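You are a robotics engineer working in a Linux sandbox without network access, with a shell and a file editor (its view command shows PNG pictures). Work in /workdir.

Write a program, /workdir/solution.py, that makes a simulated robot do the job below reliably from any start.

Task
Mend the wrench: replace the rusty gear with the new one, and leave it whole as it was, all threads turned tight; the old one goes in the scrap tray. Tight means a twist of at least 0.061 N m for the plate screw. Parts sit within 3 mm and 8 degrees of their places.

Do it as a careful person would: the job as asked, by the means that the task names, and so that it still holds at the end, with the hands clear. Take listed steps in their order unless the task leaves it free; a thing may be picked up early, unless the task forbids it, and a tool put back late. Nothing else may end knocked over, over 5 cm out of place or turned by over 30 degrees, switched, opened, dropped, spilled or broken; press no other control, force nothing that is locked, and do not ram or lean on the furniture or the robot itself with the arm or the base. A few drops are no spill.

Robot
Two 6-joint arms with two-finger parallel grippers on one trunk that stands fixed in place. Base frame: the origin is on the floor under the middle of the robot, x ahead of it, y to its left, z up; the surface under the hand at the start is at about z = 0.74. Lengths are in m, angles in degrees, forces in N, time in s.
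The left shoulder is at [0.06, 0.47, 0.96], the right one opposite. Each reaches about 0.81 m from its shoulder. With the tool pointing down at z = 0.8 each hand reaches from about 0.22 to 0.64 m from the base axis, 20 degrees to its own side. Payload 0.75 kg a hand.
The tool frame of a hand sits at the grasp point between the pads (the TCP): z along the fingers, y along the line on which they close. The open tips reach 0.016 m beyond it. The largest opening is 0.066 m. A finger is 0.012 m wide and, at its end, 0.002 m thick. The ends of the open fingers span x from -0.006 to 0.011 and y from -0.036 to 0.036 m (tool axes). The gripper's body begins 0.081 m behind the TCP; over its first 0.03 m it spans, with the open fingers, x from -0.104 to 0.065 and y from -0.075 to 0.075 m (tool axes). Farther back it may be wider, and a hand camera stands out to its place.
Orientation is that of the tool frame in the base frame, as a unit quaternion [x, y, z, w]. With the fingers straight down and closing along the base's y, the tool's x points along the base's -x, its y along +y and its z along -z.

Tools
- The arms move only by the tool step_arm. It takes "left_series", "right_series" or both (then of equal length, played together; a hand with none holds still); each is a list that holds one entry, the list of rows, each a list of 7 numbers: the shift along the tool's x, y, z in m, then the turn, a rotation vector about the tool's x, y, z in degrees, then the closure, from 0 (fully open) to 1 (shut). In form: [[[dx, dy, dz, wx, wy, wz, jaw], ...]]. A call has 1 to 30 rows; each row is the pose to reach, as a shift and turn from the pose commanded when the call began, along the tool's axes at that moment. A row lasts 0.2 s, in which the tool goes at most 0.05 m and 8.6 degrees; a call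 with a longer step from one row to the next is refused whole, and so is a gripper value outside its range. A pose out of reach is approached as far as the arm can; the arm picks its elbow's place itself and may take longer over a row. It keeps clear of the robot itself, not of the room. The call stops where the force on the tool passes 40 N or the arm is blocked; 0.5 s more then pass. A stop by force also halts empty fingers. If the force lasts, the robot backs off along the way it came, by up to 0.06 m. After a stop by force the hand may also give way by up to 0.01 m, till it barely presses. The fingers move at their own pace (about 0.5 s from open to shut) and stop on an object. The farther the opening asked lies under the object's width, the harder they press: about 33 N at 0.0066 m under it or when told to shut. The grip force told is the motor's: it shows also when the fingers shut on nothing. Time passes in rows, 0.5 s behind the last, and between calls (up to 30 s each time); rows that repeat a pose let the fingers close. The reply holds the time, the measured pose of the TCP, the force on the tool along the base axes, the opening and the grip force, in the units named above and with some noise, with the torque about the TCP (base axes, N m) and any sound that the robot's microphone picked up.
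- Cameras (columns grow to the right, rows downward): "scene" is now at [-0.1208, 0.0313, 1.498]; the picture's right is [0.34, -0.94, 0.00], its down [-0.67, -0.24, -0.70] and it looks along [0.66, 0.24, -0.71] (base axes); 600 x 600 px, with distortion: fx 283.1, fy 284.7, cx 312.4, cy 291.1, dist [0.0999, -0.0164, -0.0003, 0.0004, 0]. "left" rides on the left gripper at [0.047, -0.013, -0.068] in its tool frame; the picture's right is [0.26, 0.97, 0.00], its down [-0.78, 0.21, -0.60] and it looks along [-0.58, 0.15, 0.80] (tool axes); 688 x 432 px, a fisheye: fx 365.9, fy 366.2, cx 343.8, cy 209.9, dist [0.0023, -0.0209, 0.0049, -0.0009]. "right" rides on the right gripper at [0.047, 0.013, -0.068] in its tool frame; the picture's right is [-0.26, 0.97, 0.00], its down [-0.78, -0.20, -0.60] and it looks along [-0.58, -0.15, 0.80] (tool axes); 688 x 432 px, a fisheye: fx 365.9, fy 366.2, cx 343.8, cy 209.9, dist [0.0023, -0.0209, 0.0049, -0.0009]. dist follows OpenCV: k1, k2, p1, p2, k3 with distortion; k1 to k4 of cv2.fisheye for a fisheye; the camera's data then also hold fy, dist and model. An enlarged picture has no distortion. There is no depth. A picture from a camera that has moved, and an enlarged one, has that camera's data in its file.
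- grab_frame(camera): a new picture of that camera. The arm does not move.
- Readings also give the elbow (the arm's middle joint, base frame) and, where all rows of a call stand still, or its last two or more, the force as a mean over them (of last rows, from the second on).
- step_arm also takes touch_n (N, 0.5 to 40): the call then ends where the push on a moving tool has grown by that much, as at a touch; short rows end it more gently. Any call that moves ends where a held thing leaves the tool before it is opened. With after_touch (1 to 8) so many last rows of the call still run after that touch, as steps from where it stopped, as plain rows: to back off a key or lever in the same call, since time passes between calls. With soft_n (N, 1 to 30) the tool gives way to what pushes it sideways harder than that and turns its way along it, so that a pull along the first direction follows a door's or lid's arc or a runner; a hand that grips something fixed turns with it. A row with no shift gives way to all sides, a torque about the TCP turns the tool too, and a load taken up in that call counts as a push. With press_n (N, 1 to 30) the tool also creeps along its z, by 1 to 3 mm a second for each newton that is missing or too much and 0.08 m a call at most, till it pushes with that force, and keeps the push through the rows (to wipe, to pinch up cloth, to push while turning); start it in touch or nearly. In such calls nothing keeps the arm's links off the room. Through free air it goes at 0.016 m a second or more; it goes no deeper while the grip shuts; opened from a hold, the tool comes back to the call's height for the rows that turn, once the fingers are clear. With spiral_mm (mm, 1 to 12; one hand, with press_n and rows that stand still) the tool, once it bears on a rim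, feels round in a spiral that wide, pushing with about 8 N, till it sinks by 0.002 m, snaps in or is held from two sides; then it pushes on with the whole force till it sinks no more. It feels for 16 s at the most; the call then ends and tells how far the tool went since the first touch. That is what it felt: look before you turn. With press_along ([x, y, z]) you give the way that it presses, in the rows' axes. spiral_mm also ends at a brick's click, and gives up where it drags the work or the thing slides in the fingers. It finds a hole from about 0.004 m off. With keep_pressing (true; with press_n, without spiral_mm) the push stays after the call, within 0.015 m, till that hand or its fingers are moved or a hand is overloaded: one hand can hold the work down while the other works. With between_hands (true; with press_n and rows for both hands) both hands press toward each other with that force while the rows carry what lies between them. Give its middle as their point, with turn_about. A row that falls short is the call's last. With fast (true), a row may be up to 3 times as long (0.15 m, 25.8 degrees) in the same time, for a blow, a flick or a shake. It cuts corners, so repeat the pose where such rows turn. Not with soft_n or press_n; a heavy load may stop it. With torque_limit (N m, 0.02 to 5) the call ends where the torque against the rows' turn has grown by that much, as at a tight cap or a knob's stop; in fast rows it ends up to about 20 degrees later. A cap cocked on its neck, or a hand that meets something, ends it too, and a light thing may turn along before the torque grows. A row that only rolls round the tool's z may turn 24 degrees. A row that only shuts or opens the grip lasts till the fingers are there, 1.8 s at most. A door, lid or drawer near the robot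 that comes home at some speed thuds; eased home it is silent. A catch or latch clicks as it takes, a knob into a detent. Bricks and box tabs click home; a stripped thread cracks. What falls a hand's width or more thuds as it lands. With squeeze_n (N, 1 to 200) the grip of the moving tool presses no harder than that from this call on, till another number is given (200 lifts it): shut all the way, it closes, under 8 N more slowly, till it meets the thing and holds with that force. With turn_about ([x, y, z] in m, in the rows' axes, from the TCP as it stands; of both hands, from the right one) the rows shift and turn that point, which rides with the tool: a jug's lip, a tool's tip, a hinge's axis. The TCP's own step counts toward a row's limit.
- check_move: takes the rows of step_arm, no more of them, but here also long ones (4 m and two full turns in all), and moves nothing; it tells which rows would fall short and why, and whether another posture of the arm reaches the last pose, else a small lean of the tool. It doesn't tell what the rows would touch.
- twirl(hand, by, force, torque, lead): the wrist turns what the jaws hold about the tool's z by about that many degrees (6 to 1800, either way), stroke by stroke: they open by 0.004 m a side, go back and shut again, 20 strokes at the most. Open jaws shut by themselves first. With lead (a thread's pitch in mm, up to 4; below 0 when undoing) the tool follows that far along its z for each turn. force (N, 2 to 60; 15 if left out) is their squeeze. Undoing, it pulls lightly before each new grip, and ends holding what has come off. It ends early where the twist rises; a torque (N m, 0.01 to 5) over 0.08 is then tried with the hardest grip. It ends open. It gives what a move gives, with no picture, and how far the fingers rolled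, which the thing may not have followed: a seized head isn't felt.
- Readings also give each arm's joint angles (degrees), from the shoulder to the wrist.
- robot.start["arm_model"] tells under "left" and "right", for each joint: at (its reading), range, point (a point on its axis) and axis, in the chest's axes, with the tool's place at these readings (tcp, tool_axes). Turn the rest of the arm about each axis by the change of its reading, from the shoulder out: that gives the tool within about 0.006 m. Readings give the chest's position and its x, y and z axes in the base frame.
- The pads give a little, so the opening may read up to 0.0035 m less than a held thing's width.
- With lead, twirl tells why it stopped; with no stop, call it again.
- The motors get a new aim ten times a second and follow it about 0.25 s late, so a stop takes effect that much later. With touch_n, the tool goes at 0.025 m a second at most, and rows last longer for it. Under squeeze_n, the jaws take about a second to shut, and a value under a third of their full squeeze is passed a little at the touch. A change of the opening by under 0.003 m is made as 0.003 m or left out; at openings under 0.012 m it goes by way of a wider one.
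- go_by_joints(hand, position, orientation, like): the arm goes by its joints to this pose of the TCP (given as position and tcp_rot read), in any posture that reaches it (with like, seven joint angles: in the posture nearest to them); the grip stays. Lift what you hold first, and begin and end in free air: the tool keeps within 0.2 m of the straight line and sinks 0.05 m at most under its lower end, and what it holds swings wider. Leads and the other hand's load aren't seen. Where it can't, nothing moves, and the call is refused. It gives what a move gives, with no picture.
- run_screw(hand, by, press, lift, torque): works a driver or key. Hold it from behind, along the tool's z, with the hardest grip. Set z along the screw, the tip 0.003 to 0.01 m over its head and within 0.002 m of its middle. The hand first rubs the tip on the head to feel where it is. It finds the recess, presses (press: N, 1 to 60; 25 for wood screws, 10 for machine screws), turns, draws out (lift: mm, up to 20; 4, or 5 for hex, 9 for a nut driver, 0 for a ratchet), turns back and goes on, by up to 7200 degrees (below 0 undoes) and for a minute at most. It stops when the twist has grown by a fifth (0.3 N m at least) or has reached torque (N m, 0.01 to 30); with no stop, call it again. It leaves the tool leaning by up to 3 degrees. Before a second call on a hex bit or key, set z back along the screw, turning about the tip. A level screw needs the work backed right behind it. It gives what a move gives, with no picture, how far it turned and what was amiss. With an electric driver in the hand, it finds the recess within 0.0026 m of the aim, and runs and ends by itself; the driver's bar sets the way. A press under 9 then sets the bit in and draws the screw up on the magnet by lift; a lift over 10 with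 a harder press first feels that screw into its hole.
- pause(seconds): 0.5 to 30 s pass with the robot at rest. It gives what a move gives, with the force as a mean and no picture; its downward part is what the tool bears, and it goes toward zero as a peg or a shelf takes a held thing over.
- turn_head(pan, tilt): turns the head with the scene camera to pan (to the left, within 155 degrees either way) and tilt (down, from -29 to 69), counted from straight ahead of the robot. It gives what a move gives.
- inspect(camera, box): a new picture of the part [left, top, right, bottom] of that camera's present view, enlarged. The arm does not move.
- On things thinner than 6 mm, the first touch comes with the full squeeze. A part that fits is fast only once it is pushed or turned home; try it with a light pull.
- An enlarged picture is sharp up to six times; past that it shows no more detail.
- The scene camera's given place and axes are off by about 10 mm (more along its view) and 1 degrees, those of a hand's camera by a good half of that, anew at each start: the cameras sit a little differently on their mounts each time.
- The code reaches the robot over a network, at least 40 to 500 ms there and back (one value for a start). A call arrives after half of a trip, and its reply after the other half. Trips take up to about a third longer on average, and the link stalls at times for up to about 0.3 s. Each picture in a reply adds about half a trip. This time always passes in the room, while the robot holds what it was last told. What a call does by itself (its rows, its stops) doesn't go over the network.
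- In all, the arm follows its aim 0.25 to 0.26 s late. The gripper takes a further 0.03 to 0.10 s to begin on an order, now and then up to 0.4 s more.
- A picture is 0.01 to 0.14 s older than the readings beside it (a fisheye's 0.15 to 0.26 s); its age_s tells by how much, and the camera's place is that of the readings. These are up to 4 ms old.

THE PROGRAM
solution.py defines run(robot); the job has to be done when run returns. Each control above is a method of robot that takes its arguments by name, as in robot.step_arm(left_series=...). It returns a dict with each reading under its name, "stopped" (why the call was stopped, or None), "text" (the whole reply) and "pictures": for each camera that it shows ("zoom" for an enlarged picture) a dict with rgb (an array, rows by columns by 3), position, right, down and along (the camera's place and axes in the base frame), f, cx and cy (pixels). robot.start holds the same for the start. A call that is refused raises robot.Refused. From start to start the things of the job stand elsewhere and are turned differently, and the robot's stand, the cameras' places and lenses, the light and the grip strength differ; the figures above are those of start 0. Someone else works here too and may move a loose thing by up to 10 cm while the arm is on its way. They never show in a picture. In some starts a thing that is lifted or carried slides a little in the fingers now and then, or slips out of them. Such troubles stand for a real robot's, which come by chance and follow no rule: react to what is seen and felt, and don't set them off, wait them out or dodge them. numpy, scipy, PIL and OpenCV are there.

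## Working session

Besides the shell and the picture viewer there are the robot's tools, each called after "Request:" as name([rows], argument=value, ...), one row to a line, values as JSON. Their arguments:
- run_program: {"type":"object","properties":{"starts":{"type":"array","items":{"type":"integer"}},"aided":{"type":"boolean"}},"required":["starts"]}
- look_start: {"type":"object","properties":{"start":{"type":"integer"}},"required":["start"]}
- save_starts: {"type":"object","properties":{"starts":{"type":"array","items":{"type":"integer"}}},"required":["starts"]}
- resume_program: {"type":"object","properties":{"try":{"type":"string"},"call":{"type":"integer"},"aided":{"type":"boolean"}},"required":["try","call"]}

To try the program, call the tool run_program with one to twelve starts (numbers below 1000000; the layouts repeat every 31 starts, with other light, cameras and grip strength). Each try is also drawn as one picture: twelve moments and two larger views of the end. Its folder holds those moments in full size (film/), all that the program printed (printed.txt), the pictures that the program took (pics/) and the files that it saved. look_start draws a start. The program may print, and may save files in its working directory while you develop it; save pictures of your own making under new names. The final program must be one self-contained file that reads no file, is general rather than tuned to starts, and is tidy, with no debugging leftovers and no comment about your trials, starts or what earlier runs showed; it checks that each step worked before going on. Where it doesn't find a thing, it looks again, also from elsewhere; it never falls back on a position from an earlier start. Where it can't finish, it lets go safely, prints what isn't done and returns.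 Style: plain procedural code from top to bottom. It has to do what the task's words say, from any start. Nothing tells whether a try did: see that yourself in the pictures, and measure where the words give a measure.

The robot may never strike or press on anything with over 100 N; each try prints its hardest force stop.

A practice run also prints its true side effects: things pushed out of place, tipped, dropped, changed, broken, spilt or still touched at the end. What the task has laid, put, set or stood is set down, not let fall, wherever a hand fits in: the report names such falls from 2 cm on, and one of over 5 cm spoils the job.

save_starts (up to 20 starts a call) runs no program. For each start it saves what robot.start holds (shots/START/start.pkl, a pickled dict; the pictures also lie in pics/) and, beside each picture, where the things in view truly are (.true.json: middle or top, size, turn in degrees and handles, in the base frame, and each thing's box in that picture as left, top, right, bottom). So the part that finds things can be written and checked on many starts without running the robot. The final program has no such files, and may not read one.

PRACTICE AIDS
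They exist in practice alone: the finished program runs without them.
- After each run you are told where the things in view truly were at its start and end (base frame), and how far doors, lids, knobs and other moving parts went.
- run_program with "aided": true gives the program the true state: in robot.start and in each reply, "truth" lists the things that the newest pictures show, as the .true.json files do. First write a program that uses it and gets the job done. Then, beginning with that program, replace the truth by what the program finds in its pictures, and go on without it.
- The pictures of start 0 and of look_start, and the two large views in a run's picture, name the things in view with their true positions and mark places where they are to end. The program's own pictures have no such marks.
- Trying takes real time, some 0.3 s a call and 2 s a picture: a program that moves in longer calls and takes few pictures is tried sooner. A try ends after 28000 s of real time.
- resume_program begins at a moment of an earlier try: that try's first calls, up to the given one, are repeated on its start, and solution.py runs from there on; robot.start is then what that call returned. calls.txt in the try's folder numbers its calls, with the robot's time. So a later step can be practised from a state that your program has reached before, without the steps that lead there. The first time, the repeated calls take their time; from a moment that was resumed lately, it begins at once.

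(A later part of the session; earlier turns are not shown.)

```bash
cd /workdir; cat src/g_eye.py
```

```text
# ---------------------------------------------------------------- looking

def enlarged(name, picture, camera, point, radius):
    """An enlarged picture of what lies within the radius round a point."""
    seen = carry(inverse(camera), point)
    size = np.array(picture["rgb"].shape[1::-1])
    half = np.clip(picture["f"] * radius / np.linalg.norm(seen), size[0] / 12, size[1] / 2 - 1)
    middle = np.clip(project(picture, seen), half, size - half)
    return cell.robot.inspect(camera=name, box=[int(v) for v in (*(middle - half), *(middle + half))])["pictures"]["zoom"]


def from_above(picture, camera, points):
    """The colours that the picture shows at a grid of points."""
    pixels = project(picture, carry(inverse(camera), points)).astype(np.float32)
    return cv2.remap(cv2.GaussianBlur(picture["rgb"], (0, 0), 0.8), pixels, None, cv2.INTER_LINEAR).astype(float) + 3


def grid(x0, x1, y0, y1, z, pitch):
    return np.stack(np.broadcast_arrays(np.arange(x0, x1, pitch)[:, None], np.arange(y0, y1, pitch), z), -1)


def is_mat(colours):
    red, green, blue = np.moveaxis(colours, -1, 0)
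    return (blue > 1.3 * red) & (green > 1.1 * red) & (blue > 40)


def has_tint(name, colours):
    """Where the colours are those of this thing."""
    red, green, blue = np.moveaxis(colours, -1, 0)
    light = colours.mean(-1) / np.median(np.r_[colours[is_mat(colours)].ravel(), 80])
    warm = np.log(red / blue)
    return {"lever": (red > 2 * green) & (green < 1.35 * blue),
            "tray": (red > 1.6 * green) & (green > 1.35 * blue) & (light > 0.7),
            "plate": (light < 0.5) & (np.abs(warm) < 0.4),
            "new gear": (light > 1.2) & (np.abs(warm) < 0.3),
            "rusty gear": (red > 1.35 * green) & (green > 1.1 * blue) & (light < 0.9)}[name]


def blobs(mask, least=1):
    """The mask's connected parts, largest first."""
    count, labels, stats, _ = cv2.connectedComponentsWithStats(mask.astype(np.uint8))
    return [labels == i for i in sorted(range(1, count), key=lambda i: -stats[i, 4]) if stats[i, 4] >= least]


def thing(shape, on, pose, doubt=None):
    return {"shape": shape, "on": on, "pose": pose, "doubt": spread(0, 0) if doubt is None else doubt}


def flat(shift_mm, turn_deg):
    """The doubt of a thing that can only slide and turn on a level top."""
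    return spread([shift_mm, shift_mm, 0], [0, 0, turn_deg])


def known_things(doubts):
    """The board, the wrench, what is held, and the loose things that have a doubt."""
    names = [n for n in cell.places if bottom_of(n) in ("board", "body", "hand", *doubts)]
    return {n: thing(shape_of(n, place_of(n)), *cell.places[n], doubts.get(n)) for n in names}


def shape_of(name, pose):
    """The new gear's sides mirror the mat while it stands, and only show an outline once it has fallen over."""
    return FALLEN_GEAR if name == "new gear" and pose[2, 2] < 0.7 else SHAPES[name]


def finger_things(on, outlined):
    return {f"finger {side}": thing(shape if outlined else bare(shape), on, frame([0, side * opening() / 2, 0]))
            for side, shape in FINGERS.items()}


def find_board():
    """Find the board in the scene camera; returns its rough pose in the base frame, or None."""
    picture = cell.robot.grab_frame(camera="scene")["pictures"]["scene"]
    camera = told_camera(picture)
    points = grid(0.1, 0.9, -0.7, 0.7, 0.75, 3 * MM)
    for mat in blobs(is_mat(from_above(picture, camera, points)), 8000)[:2]:
        middle, sides, angle = cv2.minAreaRect(points[mat][:, :2].astype(np.float32))
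        yaw = (angle + 90 * (sides[0] > sides[1]) + 90) % 180 - 90
        close = enlarged("scene", picture, camera, [*middle, 0.75], 0.4)
        for half_turn in (0, 180):
            board = frame([*middle, 0.75]) @ yawed(yaw + half_turn) @ frame([*-MAT_EDGE.mean(0), 0])
            things = {"camera": thing([], None, inverse(board) @ camera, spread(12, 0.8)), **known_things({})}
            result = fit([close], things)
            if result["board"]["share"] > 0.6:
                cell.overview = {**close, "eye": result["camera"]["pose"]}
                return camera @ inverse(cell.overview["eye"])
    return None


def look_at_fingers():
    picture = cell.robot.grab_frame(camera="left")["pictures"]["left"]
    camera, slopes = camera_model(None)
    fingers = finger_things(None, True)
    doubt = slopes @ cell.error_doubt @ slopes.T + spread(1, 0.3)
    result = fit([picture], {"camera": thing([], None, camera, doubt), **fingers})
    seen = min(result[name]["share"] for name in fingers) > 0.6
    if seen:
        calibrate(None, result["camera"])
    return seen


def take_pictures(point, radius):
    """The hand camera's view once the arm has come to rest, and the same enlarged round a point."""
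    order("pause", seconds=0.5)
    cell.pictures = [cell.robot.grab_frame(camera="left")["pictures"]["left"]]
    if point is not None:
        cell.pictures.append(enlarged("left", cell.pictures[0], camera_model(read_angles())[0], point, radius))


def look(point=None, radius=0.05, doubts=None):
    """Look, and correct the arm's errors and the things' places. Returns the names of the things recognised.

    doubts tells for some things how far off their places may be.
    """
    doubts = {"body": flat(0.7, 0.25), **(doubts or {})}
    cell.trim = np.zeros(3)
    take_pictures(point, radius)
    camera, slopes = camera_model(read_angles())
    result = fit(cell.pictures, {"camera": thing([], None, camera, slopes @ cell.error_doubt @ slopes.T + spread(0.5, 0.15)),
                                 "hand": thing([], "camera", inverse(mount_pose())),
                                 **finger_things("hand", False), **known_things(doubts)})
    camera = result["camera"]["pose"]
    fingers = [(t["shape"], camera @ inverse(mount_pose()) @ t["pose"]) for t in finger_things(None, False).values()]
    cell.views = [{**picture, "eye": camera, "fingers": fingers} for picture in cell.pictures]
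    seen = [name for name in cell.places if name in result and result[name]["share"] > 0.55]
    if "board" in seen and result["board"]["shown"] > 100:
        calibrate(read_angles(), result["camera"])
    if point is not None:
        cell.trim = carry(camera @ inverse(camera_model(read_angles())[0]), point) - point
    for name in set(doubts) & {"body", *seen}:
        cell.places[name] = (cell.places[name][0], result[name]["pose"])
    return seen


def identify(name, on, guesses, doubt, views=None):
    """Fit a thing, from each guess of its pose, to the last enlarged view or the given ones. Keeps a good best fit."""
    things = {n: {**t, "shape": bare(t["shape"])} for n, t in known_things({}).items() if name not in (n, t["on"])}
    things.update(hand=thing([], None, tool_pose()), camera=thing([], None, frame()))
    results = [fit(views or cell.views[-1:], {**things, name: thing(shape_of(name, guess), on, guess, doubt)})[name] for guess in guesses]
    best = max(results, key=lambda result: result["shown"] * (result["share"] - 0.4), default=None)
    found = best is not None and best["share"] > 0.6
    if found:
        cell.places[name] = (on, best["pose"])
    return found


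def silhouette(view, things):
    """The pixels of an enlarged view that these shapes cover, at their poses."""
    mask = np.zeros(view["rgb"].shape[:2], np.uint8)
    for shape, pose in things:
        for part in solids(shape):
            corners = carry(inverse(view["eye"]) @ pose, part["corners"])
            corners[:, 2] = np.maximum(corners[:, 2], 5 * MM)
            cv2.fillConvexPoly(mask, cv2.convexHull(project(view, corners).astype(np.int32)), 1)
    return mask > 0


def tint_cloud(name, views, points):
    """For each point of a block, how far the views agree that it lies in the thing."""
    others = [(SHAPES[n], place_of(n)) for n in cell.places if bottom_of(n) != name]
    cloud = 0
    for view in views:
        votes = 2.0 * has_tint(name, cv2.GaussianBlur(view["rgb"], (0, 0), 1.5) + 3.0) - 1
        votes *= np.where(silhouette(view, others), 0.4, 1) * ~silhouette(view, view["fingers"])
        pixels = project(view, carry(inverse(view["eye"]), points))
        cloud = cloud + map_coordinates(votes.T, pixels.T, order=0) / len(views)
    cloud[np.any([points[:, 2] < -MM, *(inside(points + UP * MM, *other) for other in others if other[0] is not TRAY)], 0)] = -1
    return cloud


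def tumbled_guesses(name, views, place):
    """Poses, in any attitude, at which a thing near this place fills the patches of its tint in the views."""
    draw, count = np.random.default_rng(0), 240
    body = np.vstack([draw.dirichlet(np.full(len(part["corners"]), 1.5 / len(part["corners"])), 70) @ part["corners"]
                      for part in solids(SHAPES[name])])
    middle, size = body.mean(0), np.ptp(body, axis=0).max()
    pitch = (size + 70 * MM) / 90
    corner = np.r_[place[:2] - 45 * pitch, -3 * pitch]
    points = corner + np.indices((90, 90, 60)).reshape(3, -1).T * pitch
    cloud = tint_cloud(name, views, points).reshape(90, 90, 60)
    places = points[draw.choice(np.argsort(-gaussian_filter(cloud, 2).ravel())[:2000], count)]
    axes = turn(draw.normal(size=(count, 3)) * np.where(np.arange(count)[:, None] % 2, 2, [0.2, 0.2, 3]))
    for reach in np.geomspace(0.5, 0.03, 6):
        blurred, scores = gaussian_filter(cloud, reach * size / 6 / pitch), np.full(count, -np.inf)
        for _ in range(50):
            tried_places = places + draw.normal(size=(count, 3)) * reach * size / 6
            tried_axes = turn(draw.normal(size=(count, 3)) * reach) @ axes
            cells = ((body - middle) @ tried_axes.transpose(0, 2, 1) + tried_places[:, None] - corner) / pitch
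            tried = map_coordinates(blurred, cells.T, order=1, cval=-1).mean(0)
            better = tried > scores
            places[better], axes[better], scores[better] = tried_places[better], tried_axes[better], tried[better]
    guesses = []
    for i in np.argsort(-scores):
        pose = frame(places[i], axes[i]) @ frame(-middle)
        if all(np.abs(carry(pose, body) - carry(other, body)).max() > size / 8 for other in guesses):
            guesses.append(pose)
    return guesses[:24]


def patches(name, view):
    """Rough poses for a thing, from the patches of its tint in a view, largest first."""
    corners = corners_of(name)
    points = grid(-0.13, 0.19, -0.25, 0.3, min(corners[:, 2].max(), 25 * MM), 1.5 * MM)
    colours = from_above(view, view["eye"], points)
    mask = has_tint(name, colours) & (colours.max(-1) > 4)
    for other, pose in [(BODY, place_of("body")), *((t["shape"], tool_pose() @ t["pose"]) for t in finger_things(None, False).values())]:
        mask[mask] = ~hidden(points[mask], view["eye"][:3, 3], other, pose)
    area = np.prod(np.ptp(corners, axis=0)[:2]) / (1.5 * MM) ** 2
    poses = []
    for blob in blobs(cv2.morphologyEx(mask.astype(np.uint8), cv2.MORPH_OPEN, np.ones((3, 3))), area / 8):
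        middle, sides, angle = cv2.minAreaRect(points[blob][:, :2].astype(np.float32))
        if blob.sum() < 2 * area:
            poses.append(frame([*middle, 0]) @ yawed(angle + 90 * (sides[0] > sides[1])))
    return poses


def gear_guesses(place):
    """The poses at which a gear near this place would have its teeth where the last view shows them."""
    points = grid(-0.05, 0.05, -0.05, 0.05, 21.7 * MM, 0.35 * MM) + place
    ring = grid(-66, 67, -66, 67, 0, 1) @ [0.35 * MM, 0.35j * MM, 0]
    teeth = np.exp(-0.5 * ((np.abs(ring) - 21.1 * MM) / (0.5 * MM)) ** 2 - 48j * np.angle(ring))
    response = fftconvolve(np.log(from_above(cell.views[-1], cell.views[-1]["eye"], points).mean(2)), teeth, "same")
    best = np.unravel_index(np.abs(response).argmax(), response.shape)
    return [frame(points[best] - UP * 21.7 * MM) @ yawed(7.5 * i - np.angle(response[best]) / 48 / DEG) for i in range(12)]


def recognise(name, place):
    """Make out a loose thing in the last views, near this place."""
    if name.endswith("gear"):
        guesses = gear_guesses(place)
        top = from_above(cell.views[-1], cell.views[-1]["eye"], carry(guesses[0], grid(-5, 5, -5, 5, 55, 1) * MM))
        rusty = np.median(top[..., 0] / top[..., 2]) > 1.5
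        return rusty == (name == "rusty gear") and identify(name, None, guesses, flat(0.4, 0.5))
    if name in cell.places and identify(name, None, [place_of(name)], spread([2, 2, 0.3], [0.5, 0.5, 3])):
        return True
    corners = corners_of(name)
    middle = (corners.min(0) + corners.max(0)) / 2 * [1, 1, 0]
    guesses = [pose @ yawed(yaw) @ frame(-middle) for pose in patches(name, cell.views[0]) for yaw in (0, 180)
               if np.linalg.norm(pose[:2, 3] - place[:2]) < 45 * MM]
    return identify(name, None, guesses, flat(3, 6))


def ball_contrasts(name):
    """How plainly each face of a gear's square drive shows the detent ball; NaN for the faces turned away."""
    view, face = cell.views[-1], grid(-3.5, 3.6, 41.8, 48.9, -9.5, 0.25)[..., [0, 2, 1]] * MM
    contrasts = np.full(4, np.nan)
    for i in range(4):
        pose = place_of(name) @ yawed(90 * i)
        if unit(carry(inverse(pose), view["eye"][:3, 3]) - face[14, 14])[1] < -0.18:
            shade = np.log(from_above(view, view["eye"], carry(pose, face)))
            contrasts[i] = np.abs(shade - cv2.GaussianBlur(shade, (0, 0), 6)).mean()
    return contrasts
```

```bash
cd /workdir; cat src/h_job.py src/i_run.py
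```

```text
# ---------------------------------------------------------------- finding and moving things

# For each thing: where the tool holds it, how wide the jaws open for that, and its width there.
GRIPS = {"lever": (upright([0, 0, 18.5 * MM], 90) @ frame([-2 * MM, 0, 0]), 24 * MM, 12.8 * MM),
         "plate": (upright([0, 0, 22 * MM], -90) @ frame([-3 * MM, 0, 0]), 46 * MM, 34.2 * MM),
         "rusty gear": (upright([0, 0, 54 * MM], -90) @ frame([-3 * MM, 0, 0]), 32 * MM, 18.6 * MM),
         "new gear": (upright([0, 0, 54 * MM], -90) @ frame([-3 * MM, 0, 0]), 32 * MM, 18.6 * MM)}
# How high over its seat a part first meets the wrench.
ENTRIES = {"lever": 10 * MM, "plate": 27 * MM, "new gear": 22 * MM}
SPOTS = [frame([x * MM, y * MM, 0]) for x, y in ((0, 100), (-75, 0), (-75, -70), (-20, 170), (-75, 60), (40, 120))]
PLATE_SPOTS = [frame([-80 * MM, 148 * MM, 8 * MM]), *(frame([-87 * MM, y * MM, 0]) @ yawed(-90) for y in (60, -60, 0, 225))]


def wake(robot):
    cell.robot, cell.reading = robot, robot.start
    cell.arms = {hand: arm_of(robot.start, hand) for hand in ("left", "right")}
    cell.command = {hand: read_pose(hand) for hand in cell.arms}
    cell.jaw = {hand: 0.0 for hand in cell.arms}
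    cell.mount = inverse(read_pose()) @ told_camera(robot.start["pictures"]["left"])
    cell.errors, cell.error_doubt, cell.sightings = 0 * ERROR_SIZES, np.diag(ERROR_SIZES ** 2), []
    cell.slack, cell.trim = SLACK.copy(), np.zeros(3)
    cell.places = {"board": (None, frame()), "body": (None, frame())}
    cell.places.update({name: (on, frame(place)) for name, (on, place) in SEATS.items() if name != "new gear"})


def stand_back(hand):
    send(hand, [upright([0.27, 0.42 if hand == "left" else -0.42, 1.0], 0)])


def survey():
    """Find the board, and learn from several views of it where the left hand truly is."""
    stand_back("right")
    stand_back("left")
    for pan, tilt in ((0, 52), (20, 45), (-20, 45)):
        order("turn_head", pan=pan, tilt=tilt)
        board = find_board()
        if board is not None:
            break
    else:
        raise Unfinished("the work board was not found")
    cell.board = frame(board[:3, 3], turn(UP * turn_vector(board)[2]))
    for name in ("new gear", "tray"):
        cell.places.update({name: (None, pose) for pose in patches(name, cell.overview)[:1]})
    glide(upright([0, 0.09, 0.16], -90), 50 * MM)
    look_at_fingers()
    set_jaws(WIDEST)
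    look()
    for place, yaw in (([-0.02, 0.09, 0.14], -170), ([0, 0.01, 0.11], -90), ([-0.02, 0, 0.11], 0), ([0, -0.03, 0.095], 90)):
        glide(leaned(upright(place, yaw)))
        look([0, -0.015, 0.02], 0.07)


def view_from(yaw, place, radius=0.05, doubts=None):
    """Look at a place from one side, with the fingers out of the way."""
    travel(upright([*place[:2], 0.05 + radius], yaw) @ frame([0.015, 0, 0]), WIDEST)
    return look([*place[:2], 0.025], radius, doubts)


def likely_places(name):
    """Where a thing was last, then where the cameras show its tint."""
    if name in cell.places:
        yield place_of(name)[:3, 3]
        yield from (pose[:3, 3] for pose in patches(name, cell.views[0])[:2])
    travel(upright([-0.05, 0.15, 0.2], 0))
    stand_back("left")
    if find_board() is not None:
        yield from (pose[:3, 3] for pose in patches(name, cell.overview)[:3])
    for place in ([-0.03, 0.18], [-0.03, -0.05], [0.06, 0.08]):
        view_from(0, place, 0.15)
        yield from (pose[:3, 3] for pose in patches(name, cell.views[0])[:2])


def find(name):
    for place in likely_places(name):
        for yaw in (0, -90):
            view_from(yaw, place, 0.09 if name == "tray" else 0.055)
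            if recognise(name, place):
                return
    raise Unfinished(f"the {name} was not found")


def find_ball(name):
    """Turn a gear's frame so that the detent ball of its drive faces along -y."""
    pose = place_of(name)
    contrasts = np.full(4, np.nan)
    for side in (45, 225, 135, 315):
        yaw = np.arctan2(pose[1, 0], pose[0, 0]) / DEG + side
        if abs(roll_for(upright(pose[:3, 3], yaw))) < 170 * DEG and not (contrasts > 0.055).any():
            if name in view_from(yaw, pose[:3, 3], 0.045, {name: flat(1, 1)}):
                contrasts = np.fmax(contrasts, ball_contrasts(name))
    cell.places[name] = (None, place_of(name) @ yawed(90 * np.argmax(np.nan_to_num(contrasts, nan=0.04))))


def grip_of(name):
    """The most upright pose of the tool that holds the thing, within the wrist's roll."""
    grips = [place_of(name) @ yawed(yaw) @ GRIPS[name][0] for yaw in range(0, 360, 90 if name.endswith("gear") else 180)]
    return min((leaned(grip, grip[:3, 1]) for grip in grips if abs(roll_for(grip)) < 165 * DEG), key=lambda grip: round(grip[2, 2], 3))


def look_at_load():
    """Find how the held thing lies in the fingers."""
    name = held()
    lever = moved_over(cell.places[name][1][:3, 3] - TIPS)
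    doubts = {screw: flat(0.6, 0) for screw in SCREWS if cell.places[screw][0] == name}
    cell.places.update({screw: (name, frame(SEATS[screw][1])) for screw in doubts})
    for doubt in (spread([1, 0.2, 1], [0.4, 2, 1]), spread([4, 0.3, 4], [0.6, 8, 2])):
        if name in look(carry(place_of(name), corners_of(name).mean(0)), 0.05, {name: lever @ doubt @ lever.T, **doubts}):
            return True
    return False


def take(name):
    """Grip a thing and lift it off what it is on."""
    _, width, size = GRIPS[name]
    for _ in range(4):
        loose = cell.places[name][0] is None
        if loose:
            find(name)
            if name == "new gear":
                find_ball(name)
        elif name == "plate":
            undo_screws()
        hover = corners_of(name)[:, 2].max() - GRIPS[name][0][2, 3] + 28 * MM
        travel(raised(grip_of(name), hover), width)
        point = carry(place_of(name), corners_of(name).mean(0))
        if name not in look(point, 0.05, {name: flat(1, 2)}) and loose:
            continue
        goal = grip_of(name)
        centre(goal, 1.5 * MM)
        if lower(goal):
            centre(goal, MM)
            set_jaws(0)
            if abs(opening() - size) < 2 * MM:
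                cell.grip, was = opening(), cell.places[name]
                attach(name, "hand")
                if draw_off(name, loose):
                    return
                cell.places[name] = was
        set_jaws(width)
        lift(raised(goal, hover))
    raise Unfinished(f"the {name} could not be taken")


def pull_off():
    """Pull ever harder till the gripped part pops off, while the right hand holds the wrench down by its handle."""
    start, width = tool_pose(), WIDEST
    handle = place_of("body") @ frame([0, -135 * MM, 7 * MM], turn([30 * DEG, 0, 0])) @ upright([0, 0, 0], -90) @ frame(-TIPS)
    handle = frame((read_pose() - board_pose() @ start)[:3, 3]) @ board_pose() @ handle
    try:
        send("right", [raised(handle, 110 * MM), raised(handle, 35 * MM)], width, hold=1)
        for height in np.arange(22, -60, -5) * MM:
            if (read_pose("right") - handle)[2, 3] < 0 or push("right") > 8:
                width = 0
            if push("right") < 20 or cell.jaw["right"] < 1:
                send("right", [raised(handle, height)], width, hold=2)
        for _ in range(16):
            if "pop" not in cell.reading["text"] and miss(start)[2] > -6 * MM and not cell.reading["stopped"]:
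                steer(start, 0, force=-3.5)
    finally:
        send("right", [raised(read_pose("right"), 5 * MM)], WIDEST, hold=5)
        send("right", [raised(handle, 110 * MM)])
        stand_back("right")


def draw_off(name, loose):
    """Raise what the fingers have gripped; returns whether it came away."""
    start = tool_pose()
    if name == "lever" and not loose:
        pull_off()
    if lift(raised(start, 5 * MM if loose else ENTRIES.get(name, 22 * MM)), force=22 if name.endswith("gear") else 13):
        return True
    lower(start)
    return False


def release(name, on, pose):
    """Let the held thing go, which now lies on the other at this pose, and rise clear of it."""
    cell.places[name] = (on, pose)
    relax()
    set_jaws(GRIPS[name][1])
    lift(raised(tool_pose(), 8 * MM))


def set_down(name, pose):
    """Stand the held thing at this pose; returns whether it met the top at the right height."""
    travel(raised(pose, 35 * MM) @ inverse(cell.places[name][1]))
    look_at_load()
    goal = pose @ inverse(cell.places[name][1])
    lower(raised(goal, 4 * MM))
    centre(goal, MM)
    lower(raised(goal, -3 * MM), force=4.5, pace=2 * MM)
    if miss(goal)[2] < -3 * MM:
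        return False
    release(name, None, pose)
    return True


def outline_of(name, pose):
    points = np.vstack([corners_of(name), *(part["edges"][:, :3] for part in SHAPES[name])])
    return carry(pose, np.vstack([points, points.mean(0)]))[:, :2]


def park(name):
    """Put the held thing aside, where it has room."""
    others = KDTree(np.vstack([outline_of(n, pose) for n, (on, pose) in cell.places.items() if on is None and n != "board"]))
    yaw = np.arctan2(*place_of(name)[1::-1, 0]) / DEG if name.endswith("gear") else -90
    spots = PLATE_SPOTS if name == "plate" else [spot @ yawed(yaw) for spot in SPOTS]
    for spot in sorted(spots, key=lambda spot: -min(others.query(outline_of(name, spot))[0].min(), 28 * MM))[:3]:
        if set_down(name, spot):
            return
    raise Unfinished(f"no free place was found for the {name}")


def scrap(name):
    """Stand the held thing in the tray."""
    for _ in range(3):
        floor = place_of("tray")[:3, 3] + UP * 4 * MM
        pose = frame(floor) @ yawed(90)
        travel(raised(pose, 50 * MM) @ inverse(cell.places[name][1]))
        if "tray" not in look(floor, 0.12, {"tray": flat(3, 4)}):
            park(name)
            find("tray")
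            take(name)
        elif set_down(name, frame(place_of("tray")[:3, 3] + UP * 4 * MM) @ yawed(90)):
            return
    raise Unfinished(f"the {name} is not in the tray")


def seat(name):
    """Feed the held part into its place in the wrench, feeling round for the way in."""
    def goal(height, aside=(0, 0)):
        return leaned(seat_of(name) @ frame([*aside, height]) @ inverse(cell.places[name][1]))

    if cell.places[name][1][2, 2] > -np.cos(4 * DEG):
        park(name)
        take(name)
    entry = ENTRIES[name]
    travel(goal(entry + 14 * MM))
    for aside in np.vstack([[0, 0], [0, 0], disc(0.8 * MM, 6), disc(1.5 * MM, 6)]):
        look_at_load()
        lower(goal(entry + 3 * MM, aside))
        centre(goal(0, aside), 0.4 * MM)
        for height in (entry - 4 * MM, 10 * MM, 0) if name == "plate" else (entry - 4 * MM, 0):
            lower(goal(height - MM, aside), force=4.5, pace=2 * MM)
            centre(goal(0, aside), 0.6 * MM)
        if name == "lever" and miss(goal(0))[2] > -6 * MM:
            for _ in range(16):
                if "snap" not in cell.reading["text"] and push() < 33:
                    steer(goal(0, aside), 0, force=3)
        if miss(goal(0))[2] > -1.8 * MM:
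            release(name, SEATS[name][0], frame(SEATS[name][1]))
            return
        lift(goal(entry + 4 * MM))
    raise Unfinished(f"the {name} would not go into its place")


def move(name, put):
    """Take a thing and put it somewhere; if it slips out of the fingers, find it and begin again."""
    for _ in range(5):
        try:
            take(name)
            put(name)
            return
        except Dropped:
            cell.places[held()] = (None, frame(place_of(held())[:3, 3] * [1, 1, 0]))
    raise Unfinished(f"the {name} keeps slipping out of the fingers")


# ---------------------------------------------------------------- the screws

SCREW_OPENING, PITCH, THREAD = 16 * MM, 0.7 * MM, 5.1 * MM
TIGHT = 0.061


def inspect_screws():
    """Find, from two sides or more, how the screws and the pawl's stem stand."""
    views, unseen = [], SCREWS
    for yaw in (0, 90, -170, 45):
        travel(upright([0, -0.045, 0.088], yaw) @ frame([0.015, 0, 0]), WIDEST)
        if "plate" in look([0, -0.042, 0.036], 0.035, {"plate": flat(0.5, 0.7)}):
            views.append(cell.views[-1])
        if len(views) > 1:
            identify("pawl", "body", [frame(STEM) @ yawed(yaw) for yaw in (-10, 0, 10)], flat(0.7, 4), views)
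            unseen = [name for name in unseen if not identify(name, "plate", screw_guesses(name), spread(0.8, 4), views[-2:])]
        if not unseen:
            return
    raise Unfinished(f"the {unseen[0]} is not in its hole")


def screw_guesses(name):
    """The poses of a screw that stands in its hole, or leans on the hole's rim."""
    hole = SEATS[name][1]
    return [*(frame(hole + UP * height * MM) for height in (0, 2.5, 5, 8.5)),
            *(frame(hole - UP * 3.7 * MM, turn([*axis, 0])) @ frame(UP * 12.5 * MM)
              for lean, count in ((13, 6), (26, 10), (39, 14)) for axis in disc(lean * DEG, count))]


def height_of(name):
    """How far a screw's head stands over the plate."""
    return (cell.places[name][1][:3, 3] - SEATS[name][1])[2]


def is_perched(name):
    return height_of(name) > THREAD + 1.2 * MM or place_of(name)[2, 2] < np.cos(15 * DEG)


def screw_grip(name, wrist, height):
    """The pose of the tool that holds a screw's head with the wrist rolled to this angle."""
    place = np.r_[carry(place_of("body"), SEATS[name][1])[:2], height]
    return leaned(upright(place, wrist - roll_for(upright(place, 0)) / DEG) @ frame([-2 * MM, 0, 0]))


def twist():
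    """The torque that the left hand reads against tightening, the wrist's friction included."""
    return cell.reading["left_wrist_torque"][2]


def stroke(name, degrees, height=49.9 * MM, **options):
    """Take a new grip on a screw's head and turn it.

    Returns the twist at the end, infinite if that stopped the hand, or None if the grip failed.
    The jaws shut along the arm's reach, the way in which the hand is least steady.
    """
    wrist = np.sign(degrees) * (90 if abs(degrees) > 180 else 120)
    goal = screw_grip(name, wrist, height)
    if np.linalg.norm(miss(goal)[:2]) > 10 * MM or miss(goal)[2] < -15 * MM:
        travel(raised(goal, 24 * MM), SCREW_OPENING)
    else:
        lift(screw_grip(name, read_angles()[5] / DEG, height + 5 * MM))
        roll(read_angles()[5] / DEG - wrist, SCREW_OPENING)
    for _ in range(3):
        centre(goal, 1.5 * MM)
        if miss(goal)[2] > -0.8 * MM or push() > 9:
            break
        lower(goal, pace=2.5 * MM)
    if miss(goal)[2] < -2 * MM:
        return None
    felt = np.inf if roll(degrees, 0, **options) else twist()
    lasted = 5 * MM < opening() < 9 * MM
    set_jaws(SCREW_OPENING)
    return felt if lasted else None


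def stand_up(name):
    """Pinch a screw that leans on the rim of its hole upright, so that it drops in."""
    lean = place_of(name)[:2, 3] - seat_of(name)[:2, 3]
    wrist = (roll_for(upright(seat_of(name)[:3, 3], np.arctan2(lean[1], lean[0]) / DEG + 90)) / DEG + 90) % 180 - 90
    goal = screw_grip(name, wrist, 55 * MM)
    travel(raised(goal, 16 * MM), 2 * np.linalg.norm(lean) + 17 * MM)
    centre(goal, MM)
    lower(goal, pace=2.5 * MM)
    centre(goal)
    set_jaws(0)
    set_jaws(SCREW_OPENING)


def straighten_screws():
    """See that both screws stand upright in their holes."""
    for _ in range(10):
        inspect_screws()
        perched = [name for name in SCREWS if is_perched(name)]
        if not perched:
            return
        stand_up(perched[0])
    raise Unfinished(f"the {perched[0]} would not go into its hole")


def undo_screws():
    """Turn both screws out of their threads; they stay standing in the plate."""
    rise, fast = PITCH * 255 / 360, SCREWS
    for _ in range(8):
        owed = {name: THREAD + 0.3 * MM - min(height_of(name), 4.6 * MM) for name in fast}
        for name in fast:
            while owed[name] > 0 and stroke(name, -255) is not None:
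                owed[name] -= rise
        straighten_screws()
        fast = [name for name in fast if owed[name] > 0 or height_of(name) < THREAD - 0.9 * MM]
        if not fast:
            return
    raise Unfinished("the plate's screws did not come loose")


def drive_home(name):
    """Run a screw down till it bears, then twist it till the fingers slip; returns the twist that it has borne."""
    felt, twists = [], []
    while len(felt) < 16 and None not in felt and felt[-2:] != [np.inf, np.inf]:
        felt.append(stroke(name, 255, torque_limit=0.04))
    if felt[-1] != np.inf:
        return 0
    friction = wrist_friction()
    for _ in range(8):
        twists.append((stroke(name, 80, 50.4 * MM) or 0) - friction)
        if twists[-1] < 0 or sum(value > 1.5 * TIGHT for value in twists) == 2:
            break
    return sorted([0, *twists])[-2]


def wrist_friction():
    """The twist that the left hand reads when it turns in the air."""
    lift(raised(tool_pose(), 8 * MM))
    roll(read_angles()[5] / DEG - 90, SCREW_OPENING)
    twists = []
    for _ in range(5):
        roll(20, SCREW_OPENING)
        twists.append(twist())
    return np.mean(twists)


def tighten_screws():
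    loose = SCREWS
    straighten_screws()
    for _ in range(6):
        twists = {name: drive_home(name) for name in loose}
        straighten_screws()
        loose = [name for name in loose if twists[name] < 1.2 * TIGHT or height_of(name) > 1.2 * MM]
        if not loose:
            return
    raise Unfinished(f"the {loose[0]} is not tight")


# ---------------------------------------------------------------- the job

STEPS = [("find the wrench", survey),
         ("take the lever off", move, "lever", park),
         ("unscrew the plate and take it off", move, "plate", park),
         ("find the scrap tray", find, "tray"),
         ("put the rusty gear in the tray", move, "rusty gear", scrap),
         ("fit the new gear", move, "new gear", seat),
         ("put the plate back", move, "plate", seat),
         ("tighten the screws", tighten_screws),
         ("put the lever back", move, "lever", seat)]


def withdraw():
    """Set down what the left hand still holds, and take the hand away."""
    try:
        if held():
            park(held())
    except (Unfinished, Dropped):
        release(held(), None, place_of(held()))
    travel(upright([-0.05, 0.05, 0.16], 0), WIDEST)
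    stand_back("left")


def run(robot):
    wake(robot)
    for index, (_, step, *arguments) in enumerate(STEPS):
        try:
            step(*arguments)
        except (Unfinished, robot.Refused) as trouble:
            print(f"Stopped: {trouble}. Not done: {'; '.join(later[0] for later in STEPS[index:])}.")
            break
    withdraw()
```

```bash
cd /workdir; cat dev/devkit.py dev/common.py dev/mk.py dev/x20.py dev/x24.py dev/ed.py dev/t55.py; cat dev/lib.py | head -60; ls runs | tail -20; du -sh runs
```

```text
# ================================================================ development only
import pickle, builtins, time, os
np.set_printoptions(precision=2, suppress=True, linewidth=220)
_f = open('log.txt', 'w')
U6 = np.repeat([MM, DEG], 3)
DEV = SimpleNamespace(limit=1500, stops=0, quiet=False, calls=0, n=0, verbose=True, truth=None, keep=True, last=-1, rec=[])
def log(*a): builtins.print('[%d]' % DEV.calls, *a, file=_f, flush=True)
def p6(T, ref=None): return (gap(T, frame() if ref is None else ref) / U6).round(2)
def t6(T):
    P = T @ DOWN; yaw = np.arctan2(P[1, 0], P[0, 0]) / DEG
    return np.r_[p6(P @ yawed(-yaw))[:5], round(yaw, 1)]
def _dots(im, uv, col, r=.8):
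    for u in uv:
        if np.all(np.abs(u) < 5000): cv2.circle(im, (int(u[0]*16), int(u[1]*16)), int(r*16), col, -1, cv2.LINE_AA, 4)
def fitted(things, res):
    T = {n: {**t, 'pose': res[n]['pose']} for n, t in things.items()}
    return poses_after(T, {n: np.zeros((6, 1)) for n in T}, np.zeros(1))[0]
def overlay(pic, things, res):
    im = (255*(pic['rgb']/255.)**.7).astype(np.uint8)
    poses = fitted(things, res)
    bl = [(t['shape'], poses[n]) for n, t in things.items()]
    for n, t in things.items():
        s = samples_in_view(pic, poses['camera'], t['shape'], poses[n], bl)
        if s:
            o, st = edge_candidates(pic['rgb'].astype(np.float32), s['pixels'], s['normals'], s['look'], 5)
            ok = (st*np.exp(-.5*o**2)).max(1) > .2
            _dots(im, s['pixels'][ok], (0, 255, 0)); _dots(im, s['pixels'][~ok], (255, 0, 255))
    return im
_fit = fit
def fit(pictures, things):
    t0 = time.process_time(); result = _fit(pictures, things); t0 = time.process_time() - t0
    if not DEV.verbose or DEV.quiet: return result
    cam, prior = result['camera']['pose'], things['camera']['pose']
    at = frame([0, 0, .12])
    log('fit %.1fs' % t0, 'cam', p6(cam @ at, prior @ at), ' '.join('%s %d%%/%d' % (n, 100*r['share'], r['shown']) for n, r in result.items() if r['shown']))
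    for n, t in things.items():
        if t['doubt'].any() and n != 'camera' and result[n]['shown']:
            P = result[n]['pose']
            log('    ', n, 'on', t['on'], p6(DOWN @ P if t['on'] == 'hand' else P), 'sd', np.sqrt(np.diag(result[n]['doubt'])) / U6)
    if DEV.keep:
        DEV.n = DEV.n + 1 if DEV.last == DEV.calls else 0; DEV.last = DEV.calls
        if DEV.n == 0: pickle.dump(pictures, open('pic_%04d.pkl' % DEV.calls, 'wb'))
        pickle.dump(dict(result=result, things={n: {k: v for k, v in t.items() if k != 'shape'} for n, t in things.items()}), open('fit_%04d_%d.pkl' % (DEV.calls, DEV.n), 'wb'))
    return result
def _logged(f):
    def g(*a, **k):
        r = f(*a, **k); state(f.__name__ + (' miss %s' % (miss(a[0])[:3] / MM).round(1) if f.__name__ in ('steer', 'glide') else '')); return r
    return g
steer, glide, roll, set_jaws, relax = map(_logged, (steer, glide, roll, set_jaws, relax))
_identify = identify
def identify(name, on, guesses, doubt, views=None):
    DEV.quiet = True; t0 = time.process_time(); R = []
    global fit
    f0 = fit
    def f(p, t):
        r = f0(p, t); R.append(r[name]); return r
    fit = f
    try: ok = _identify(name, on, guesses, doubt, views)
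    finally: fit = f0; DEV.quiet = False
    sc = np.array([r['shown'] * (r['share'] - .4) for r in R]); o = np.argsort(-sc)[:4]
    log('identify', name, ok, len(R), 'guesses %.1fs' % (time.process_time() - t0), o, sc[o].round(), *([p6(R[o[0]]['pose']), '%d%%/%d' % (100 * R[o[0]]['share'], R[o[0]]['shown'])] if R else []))
    return ok
def _traced(f):
    def g(*a, **k):
        log('>>', f.__name__, *[x if isinstance(x, (str, int, float)) else getattr(x, '__name__', '') for x in a], k or ''); r = f(*a, **k)
        if r is not None: log('<<', f.__name__, [p6(x)[[0, 1, 5]] for x in r] if f.__name__ == 'patches' else r)
        return r
    return g
for _n in 'pull_off undo_screws take find find_ball set_down seat park scrap draw_off release stroke stand_up drive_home inspect_screws ball_contrasts patches reach_screw'.split():
    if _n in globals(): globals()[_n] = _traced(globals()[_n])
class Abort(Exception): pass
class Spy:
    def __init__(self, robot): self.r = robot; self.start = robot.start; self.Refused = robot.Refused
    def __getattr__(self, name):
        def f(**kw):
            if name == 'step_arm' and (DEV.calls > DEV.limit or DEV.stops > 3): raise Abort('guard')
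            r = getattr(self.r, name)(**kw); DEV.calls += 1
            if 'force on the tool passed' in str(r.get('stopped')): DEV.stops += 1
            if 'right_series' in kw: log('right', t6(inverse(board_pose()) @ frame(r['right_position'], Rotation.from_quat(r['right_tcp_rot']).as_matrix())) if hasattr(cell, 'board') else '', r.get('right_mean force', r['right_contact_force']), r['right_joint angles'])
            if r.get('truth'): DEV.truth = r['truth']
            extra = [l for l in r['text'].split('\n') if l and not l.startswith(('t:', 'left_', 'right_', 'chest', 'head pan', 'stops so far', 'stopped in', 'left joints allow', 'right joints allow'))]
            if 'left_position' in r and (r['stopped'] or extra): log(name, 'STOP' if r['stopped'] else '', r['stopped'], extra)
            return r
        return f
def state(tag=''):
    r = cell.reading; q = read_angles()
    DEV.rec.append((DEV.calls, tag.split()[0] if tag else '', q, angles_for(cell.arms['left'], cell.command['left'], q) - q, r.get('left_mean force', r['left_contact_force']), r['left_wrist_torque'], r['stopped'], held()))
    if len(DEV.rec) % 10 == 0: pickle.dump(DEV.rec, open('rec.pkl', 'wb'))
    log(tag, 't', r['t'], 'tool', t6(tool_pose()), 'lag', (angles_for(cell.arms['left'], cell.command['left'], q) - q) / DEG, 'F', r.get('left_mean force', r['left_contact_force']), 'T', r['left_wrist_torque'], 'w', r['left_width'], r['left_finger_force'])
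def checkpoint(name):
    d = {k: v for k, v in vars(cell).items() if k not in ('robot', 'reading', 'pictures', 'views', 'overview')}
    d['reading'] = {k: v for k, v in cell.reading.items() if k != 'pictures'}
    pickle.dump((DEV.calls, d), open('cp_%s.pkl' % name, 'wb')); log('CHECKPOINT', name)
def restore(robot):
    robot = Spy(robot); blob = BLOBS[min(BLOBS, key=lambda t: abs(t - robot.start['t']))]
    import base64, zlib
    DEV.calls, d = pickle.loads(zlib.decompress(base64.b64decode(blob))); vars(cell).update(d); cell.robot = robot
def truth(names=None, cam='scene'):
    r = cell.robot.grab_frame(camera=cam); T = r.get('truth')
    if isinstance(T, dict): T = T.get('things', T)
    for t in T or []:
        if t['name'] == 'blue work board': DEV.x0 = t['centre'][0] - .035
    log('   truth', '; '.join('%s (%.0f %.0f %.0f) y%.0f t%.0f' % (t['name'].replace('ratchet cover ', '').replace('red reversing ', ''), (t['centre'][0] - getattr(DEV, 'x0', 0)) / MM, (t['centre'][1] - .088) / MM, (t['foot_top_z'][0] - .752) / MM, (t['yaw'] + 270) % 360 - 180, t['tilt'])
        for t in T or [] if 'centre' in t and not any(n in t['name'] for n in ('board', 'leaflet', 'hex')) and (names is None or any(n in t['name'] for n in names))))
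def snap(point=None, radius=.03):
    p = cell.robot.grab_frame(camera='left')['pictures']['left']
    if point is not None: enlarged('left', p, camera_model(read_angles())[0], point, radius)
def step(tag): log('=====',tag,'t',cell.reading['t'],'slack',cell.slack/DEG); checkpoint(tag)
TAGS=['survey','lever','plate','tray','rusty','gear','covered','tight','done','check']
def whole(robot, until=None):
    first=0
    if BLOBS:
        restore(robot); first=TAGS.index(cell.step)+1
    else: wake(Spy(robot))
    try:
        for cell.step,(_,f,*a) in list(zip(TAGS,STEPS))[first:TAGS.index(until)+1 if until else None]:
            globals()[f.__name__](*[globals()[x.__name__] if callable(x) else x for x in a]); step(cell.step)
        if not until: withdraw()
        return True
    except Exception as e:
        import traceback; log(traceback.format_exc()); print('FAILED in', cell.step, repr(e)); truth(); snap()
    pickle.dump(DEV.rec, open('rec.pkl', 'wb'))

def true_of(name, cam='left'):
    key={'lever':'red reversing lever','plate':'ratchet cover plate','new gear':'gear','rusty gear':'rusty gear'}[name]
    T=cell.robot.grab_frame(camera=cam).get('truth') or []
    return next((t for t in T if t['name']==key), None)
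def let_slip(name, at, heading, height=70):
    """Carry the held thing over `at` (mm) along heading, and let it go there."""
    d=np.array([np.cos(heading*DEG),np.sin(heading*DEG),0]); P=place_of(name).copy()
    low=min(carry(place_of(n),corners_of(n))[:,2].min() for n in cell.places if bottom_of(n)=='hand')
    T=frame(np.r_[np.array(at)*MM-P[:2,3],height*MM-low])@tool_pose()
    travel(frame(-.04*d)@T) if height>=70 else glide(frame(-.04*d)@T)
    centre(frame(-.04*d)@T,2*MM)
    C=cell.command['left']; v=C[:3,:3].T@board_pose()[:3,:3]@d
    jaw=1-(opening()+5*MM)/WIDEST
    rows=[[*map(float,v*.022*(i+1)),0,0,0,1.0 if i<2 else jaw] for i in range(4)]
    order('step_arm',left_series=[rows]); cell.command['left']=C@frame(v*.088); cell.jaw['left']=jaw
    log('SLIP',name,at,heading)
def record(name,tag,place):
    views=[]
    for yaw in (0,-90,-170,90):
        view_from(yaw,place,.07 if name=='plate' else .06); views.append(cell.views)
    T=cell.robot.grab_frame(camera='left').get('truth')
    pickle.dump(dict(name=name,views=views,truth=T,cell={k:v for k,v in vars(cell).items() if k not in ('robot','pictures','views','overview')}),open(f'drop_{tag}.pkl','wb'))
import sys,glob,base64,zlib,pickle
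# usage: mk.py experiment.py [checkpoint.pkl ...]
src=''.join(open(f).read() for f in sorted(glob.glob('/workdir/src/*.py')))
src+=open('/workdir/dev/devkit.py').read()
B={}
for f in sys.argv[2:]:
    b=open(f,'rb').read(); n,d=pickle.loads(b); print(f,'resume at call',n,'t',d['reading']['t'])
    B[d['reading']['t']]=base64.b64encode(zlib.compress(b)).decode()
src+='BLOBS = %r\n'%B
src+=open('/workdir/dev/common.py').read()+open(sys.argv[1]).read()
open('/workdir/solution.py','w').write(src); compile(src,'s','exec')
def run(robot): whole(robot)
def find_ball(name): pass
def drops(name, points):
    for i,(at,heading) in enumerate(points):
        take(name); let_slip(name,at,heading); del cell.places[name]
        travel(upright([at[0]*MM-.02,at[1]*MM,.17],0),WIDEST); t=true_of(name)
        if t is None: stand_back('left'); t=true_of(name,'scene')
        if t is None: log('LANDED',name,'unseen'); return
        p=np.array([t['centre'][0]-DEV.x0,t['centre'][1]-.088,t['foot_top_z'][0]-.752])
        log('LANDED',name,at,heading,'->',(p/MM).round(),'tilt',t['tilt'],'yaw',t['yaw'])
        if t['tilt']>3 or p[2]>3*MM:
            record(name,name.split()[0]+str(i),p); return
        cell.places[name]=(None,frame(p*[1,1,0]))
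def run(robot):
    rng=np.random.default_rng(int(sum(robot.start['left_joint angles'])*10+robot.start['pictures']['left']['rgb'].sum())%100000)
    if whole(robot,'survey'):
        truth()
        u=lambda a,b:int(rng.uniform(a,b))
        for name,points in (('lever',[((-70,-80),200),((-70,-60),u(0,360)),((u(-32,-8),u(-65,-35)),u(0,2)*180+25)]),
                            ('new gear',[((0,100),u(0,360)),((u(0,20),u(20,45)),270)])):
            try: drops(name,points)
            except Exception: import traceback; log(traceback.format_exc())
def sub(path, a, b):
    s=open(path).read(); assert s.count(a)==1, (path, a, s.count(a)); open(path,'w').write(s.replace(a,b))
def between(path, a, b, new):
    s=open(path).read(); i=s.index(a); j=s.index(b,i) if b else len(s); open(path,'w').write(s[:i]+new+s[j:])
A,B,C,D,E,F,G,H,I=['/workdir/src/'+n+'.py' for n in 'a_math b_shape c_fit d_kin e_things f_arm g_eye h_job i_run'.split()]
exec(open('/workdir/dev/lib.py').read())
ims=[];L=[]
def draw(view,name):
    th={n:{**t,'shape':bare(t['shape'])} for n,t in known_things({}).items()}; th['camera']=thing([],None,view['eye'])
    th[name]=thing(shape_of(name,place_of(name)),*cell.places[name])
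    return overlay(view,th,th)
for f in sorted(sum([glob.glob(f'runs/{a}') for a in sys.argv[3:]],[])):
    d=pickle.load(open(f,'rb')); vars(cell).update(d['cell']); name=d['name']
    views=[v[-1] for v in d['views']]
    for v in views: v['fingers']=[(t["shape"], v['eye'] @ inverse(mount_pose()) @ t["pose"]) for t in finger_things(None, False).values()]
    place=np.mean([(v['eye']@inverse(mount_pose()))[:3,3] for v in views],0)+[.012,-.01,0]
    t0=time.time(); G=tumbled_guesses(name,views,place); print(f,'%.1fs'%(time.time()-t0),p6(G[0]))
    cell.places[name]=(None,G[0])
    identify(name,None,G,spread(1.5,4),views)
    ims+=[draw(v,name) for v in views]; L+=[f[5:-4]]*4
sheet(ims,int(sys.argv[1]),int(sys.argv[2]),L)
import sys,pickle,json,time,glob
for f in sorted(glob.glob('/workdir/src/*.py')): exec(compile(open(f).read(),f,'exec'))
import os; os.chdir('/tmp'); exec(open('/workdir/dev/devkit.py').read()); os.chdir('/workdir')
sys.path.insert(0,'/workdir/dev')
from geo import save,tile,dots,loadpic
np.set_printoptions(precision=2, suppress=True, linewidth=200)
def log(*a): print(*a)
DEV.verbose=False
DEV.keep=False
def oldfit(run,n): return pickle.load(open(glob.glob(f'/workdir/runs/{run}*/fit_{n:04d}.pkl')[0],'rb'))
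def rect(pic,cam,pose,z,x0,x1,y0,y1,res=.1,step=5):
    P=grid(x0*MM,x1*MM,y0*MM,y1*MM,z*MM,res*MM)
    uv=project(pic,carry(inverse(cam)@pose,P)).astype(np.float32)
    im=cv2.remap((255*(pic['rgb']/255.)**.6).astype(np.uint8),uv,None,cv2.INTER_CUBIC)
    for x in range(int(np.ceil(x0/step))*step,int(x1),step):
        for y in range(int(np.ceil(y0/step))*step,int(y1),step):
            dots(im,[np.array([(y-y0)/res,(x-x0)/res])],(255,255,0) if x==0 or y%25==0 else (0,255,0),1)
    return im

def rundir(run): return glob.glob(f'/workdir/runs/{run}' if '_' in run else f'/workdir/runs/{run}_*')[0]
def loadfit(run,n,k=0):
    d=pickle.load(open(f'{rundir(run)}/fit_{n:04d}_{k}.pkl','rb')); d['pictures']=pickle.load(open(f'{rundir(run)}/pic_{n:04d}.pkl','rb'))
    for name,t in d['things'].items():
        if name.startswith('finger'):
            t['shape']=[p if t['on'] is None else {**p,**piece()} for p in FINGERS[int(name.split()[1])]]
        else: t['shape']=SHAPES.get(name,[])
    return d
def loadcp(run,name):
    n,d=pickle.load(open(f'{rundir(run)}/cp_{name}.pkl','rb')); vars(cell).update(d)
def sheet(ims,cols=3,size=520,labels=None):
    ims=[cv2.resize(im,(size,int(size*im.shape[0]/im.shape[1])),interpolation=cv2.INTER_AREA) for im in ims]
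    h=max(im.shape[0] for im in ims); W=np.zeros((h*((len(ims)+cols-1)//cols),cols*size,3),np.uint8)
    for i,im in enumerate(ims):
        if labels: cv2.putText(im,str(labels[i]),(3,14),0,.5,(255,255,0),1,cv2.LINE_AA)
        W[i//cols*h:i//cols*h+im.shape[0],i%cols*size:(i%cols+1)*size]=im
    cv2.imwrite('/workdir/pics/m.png',W[...,::-1])
025_start6
026_start2
026_start6
027_start2
027_start6
028_start0
028_start1
028_start2
028_start3
029_start1
030_start0
030_start1
030_start2
030_start3
030_start4
030_start5
031_start0
031_start4
031_start7
031_start8
1.5G	runs
```

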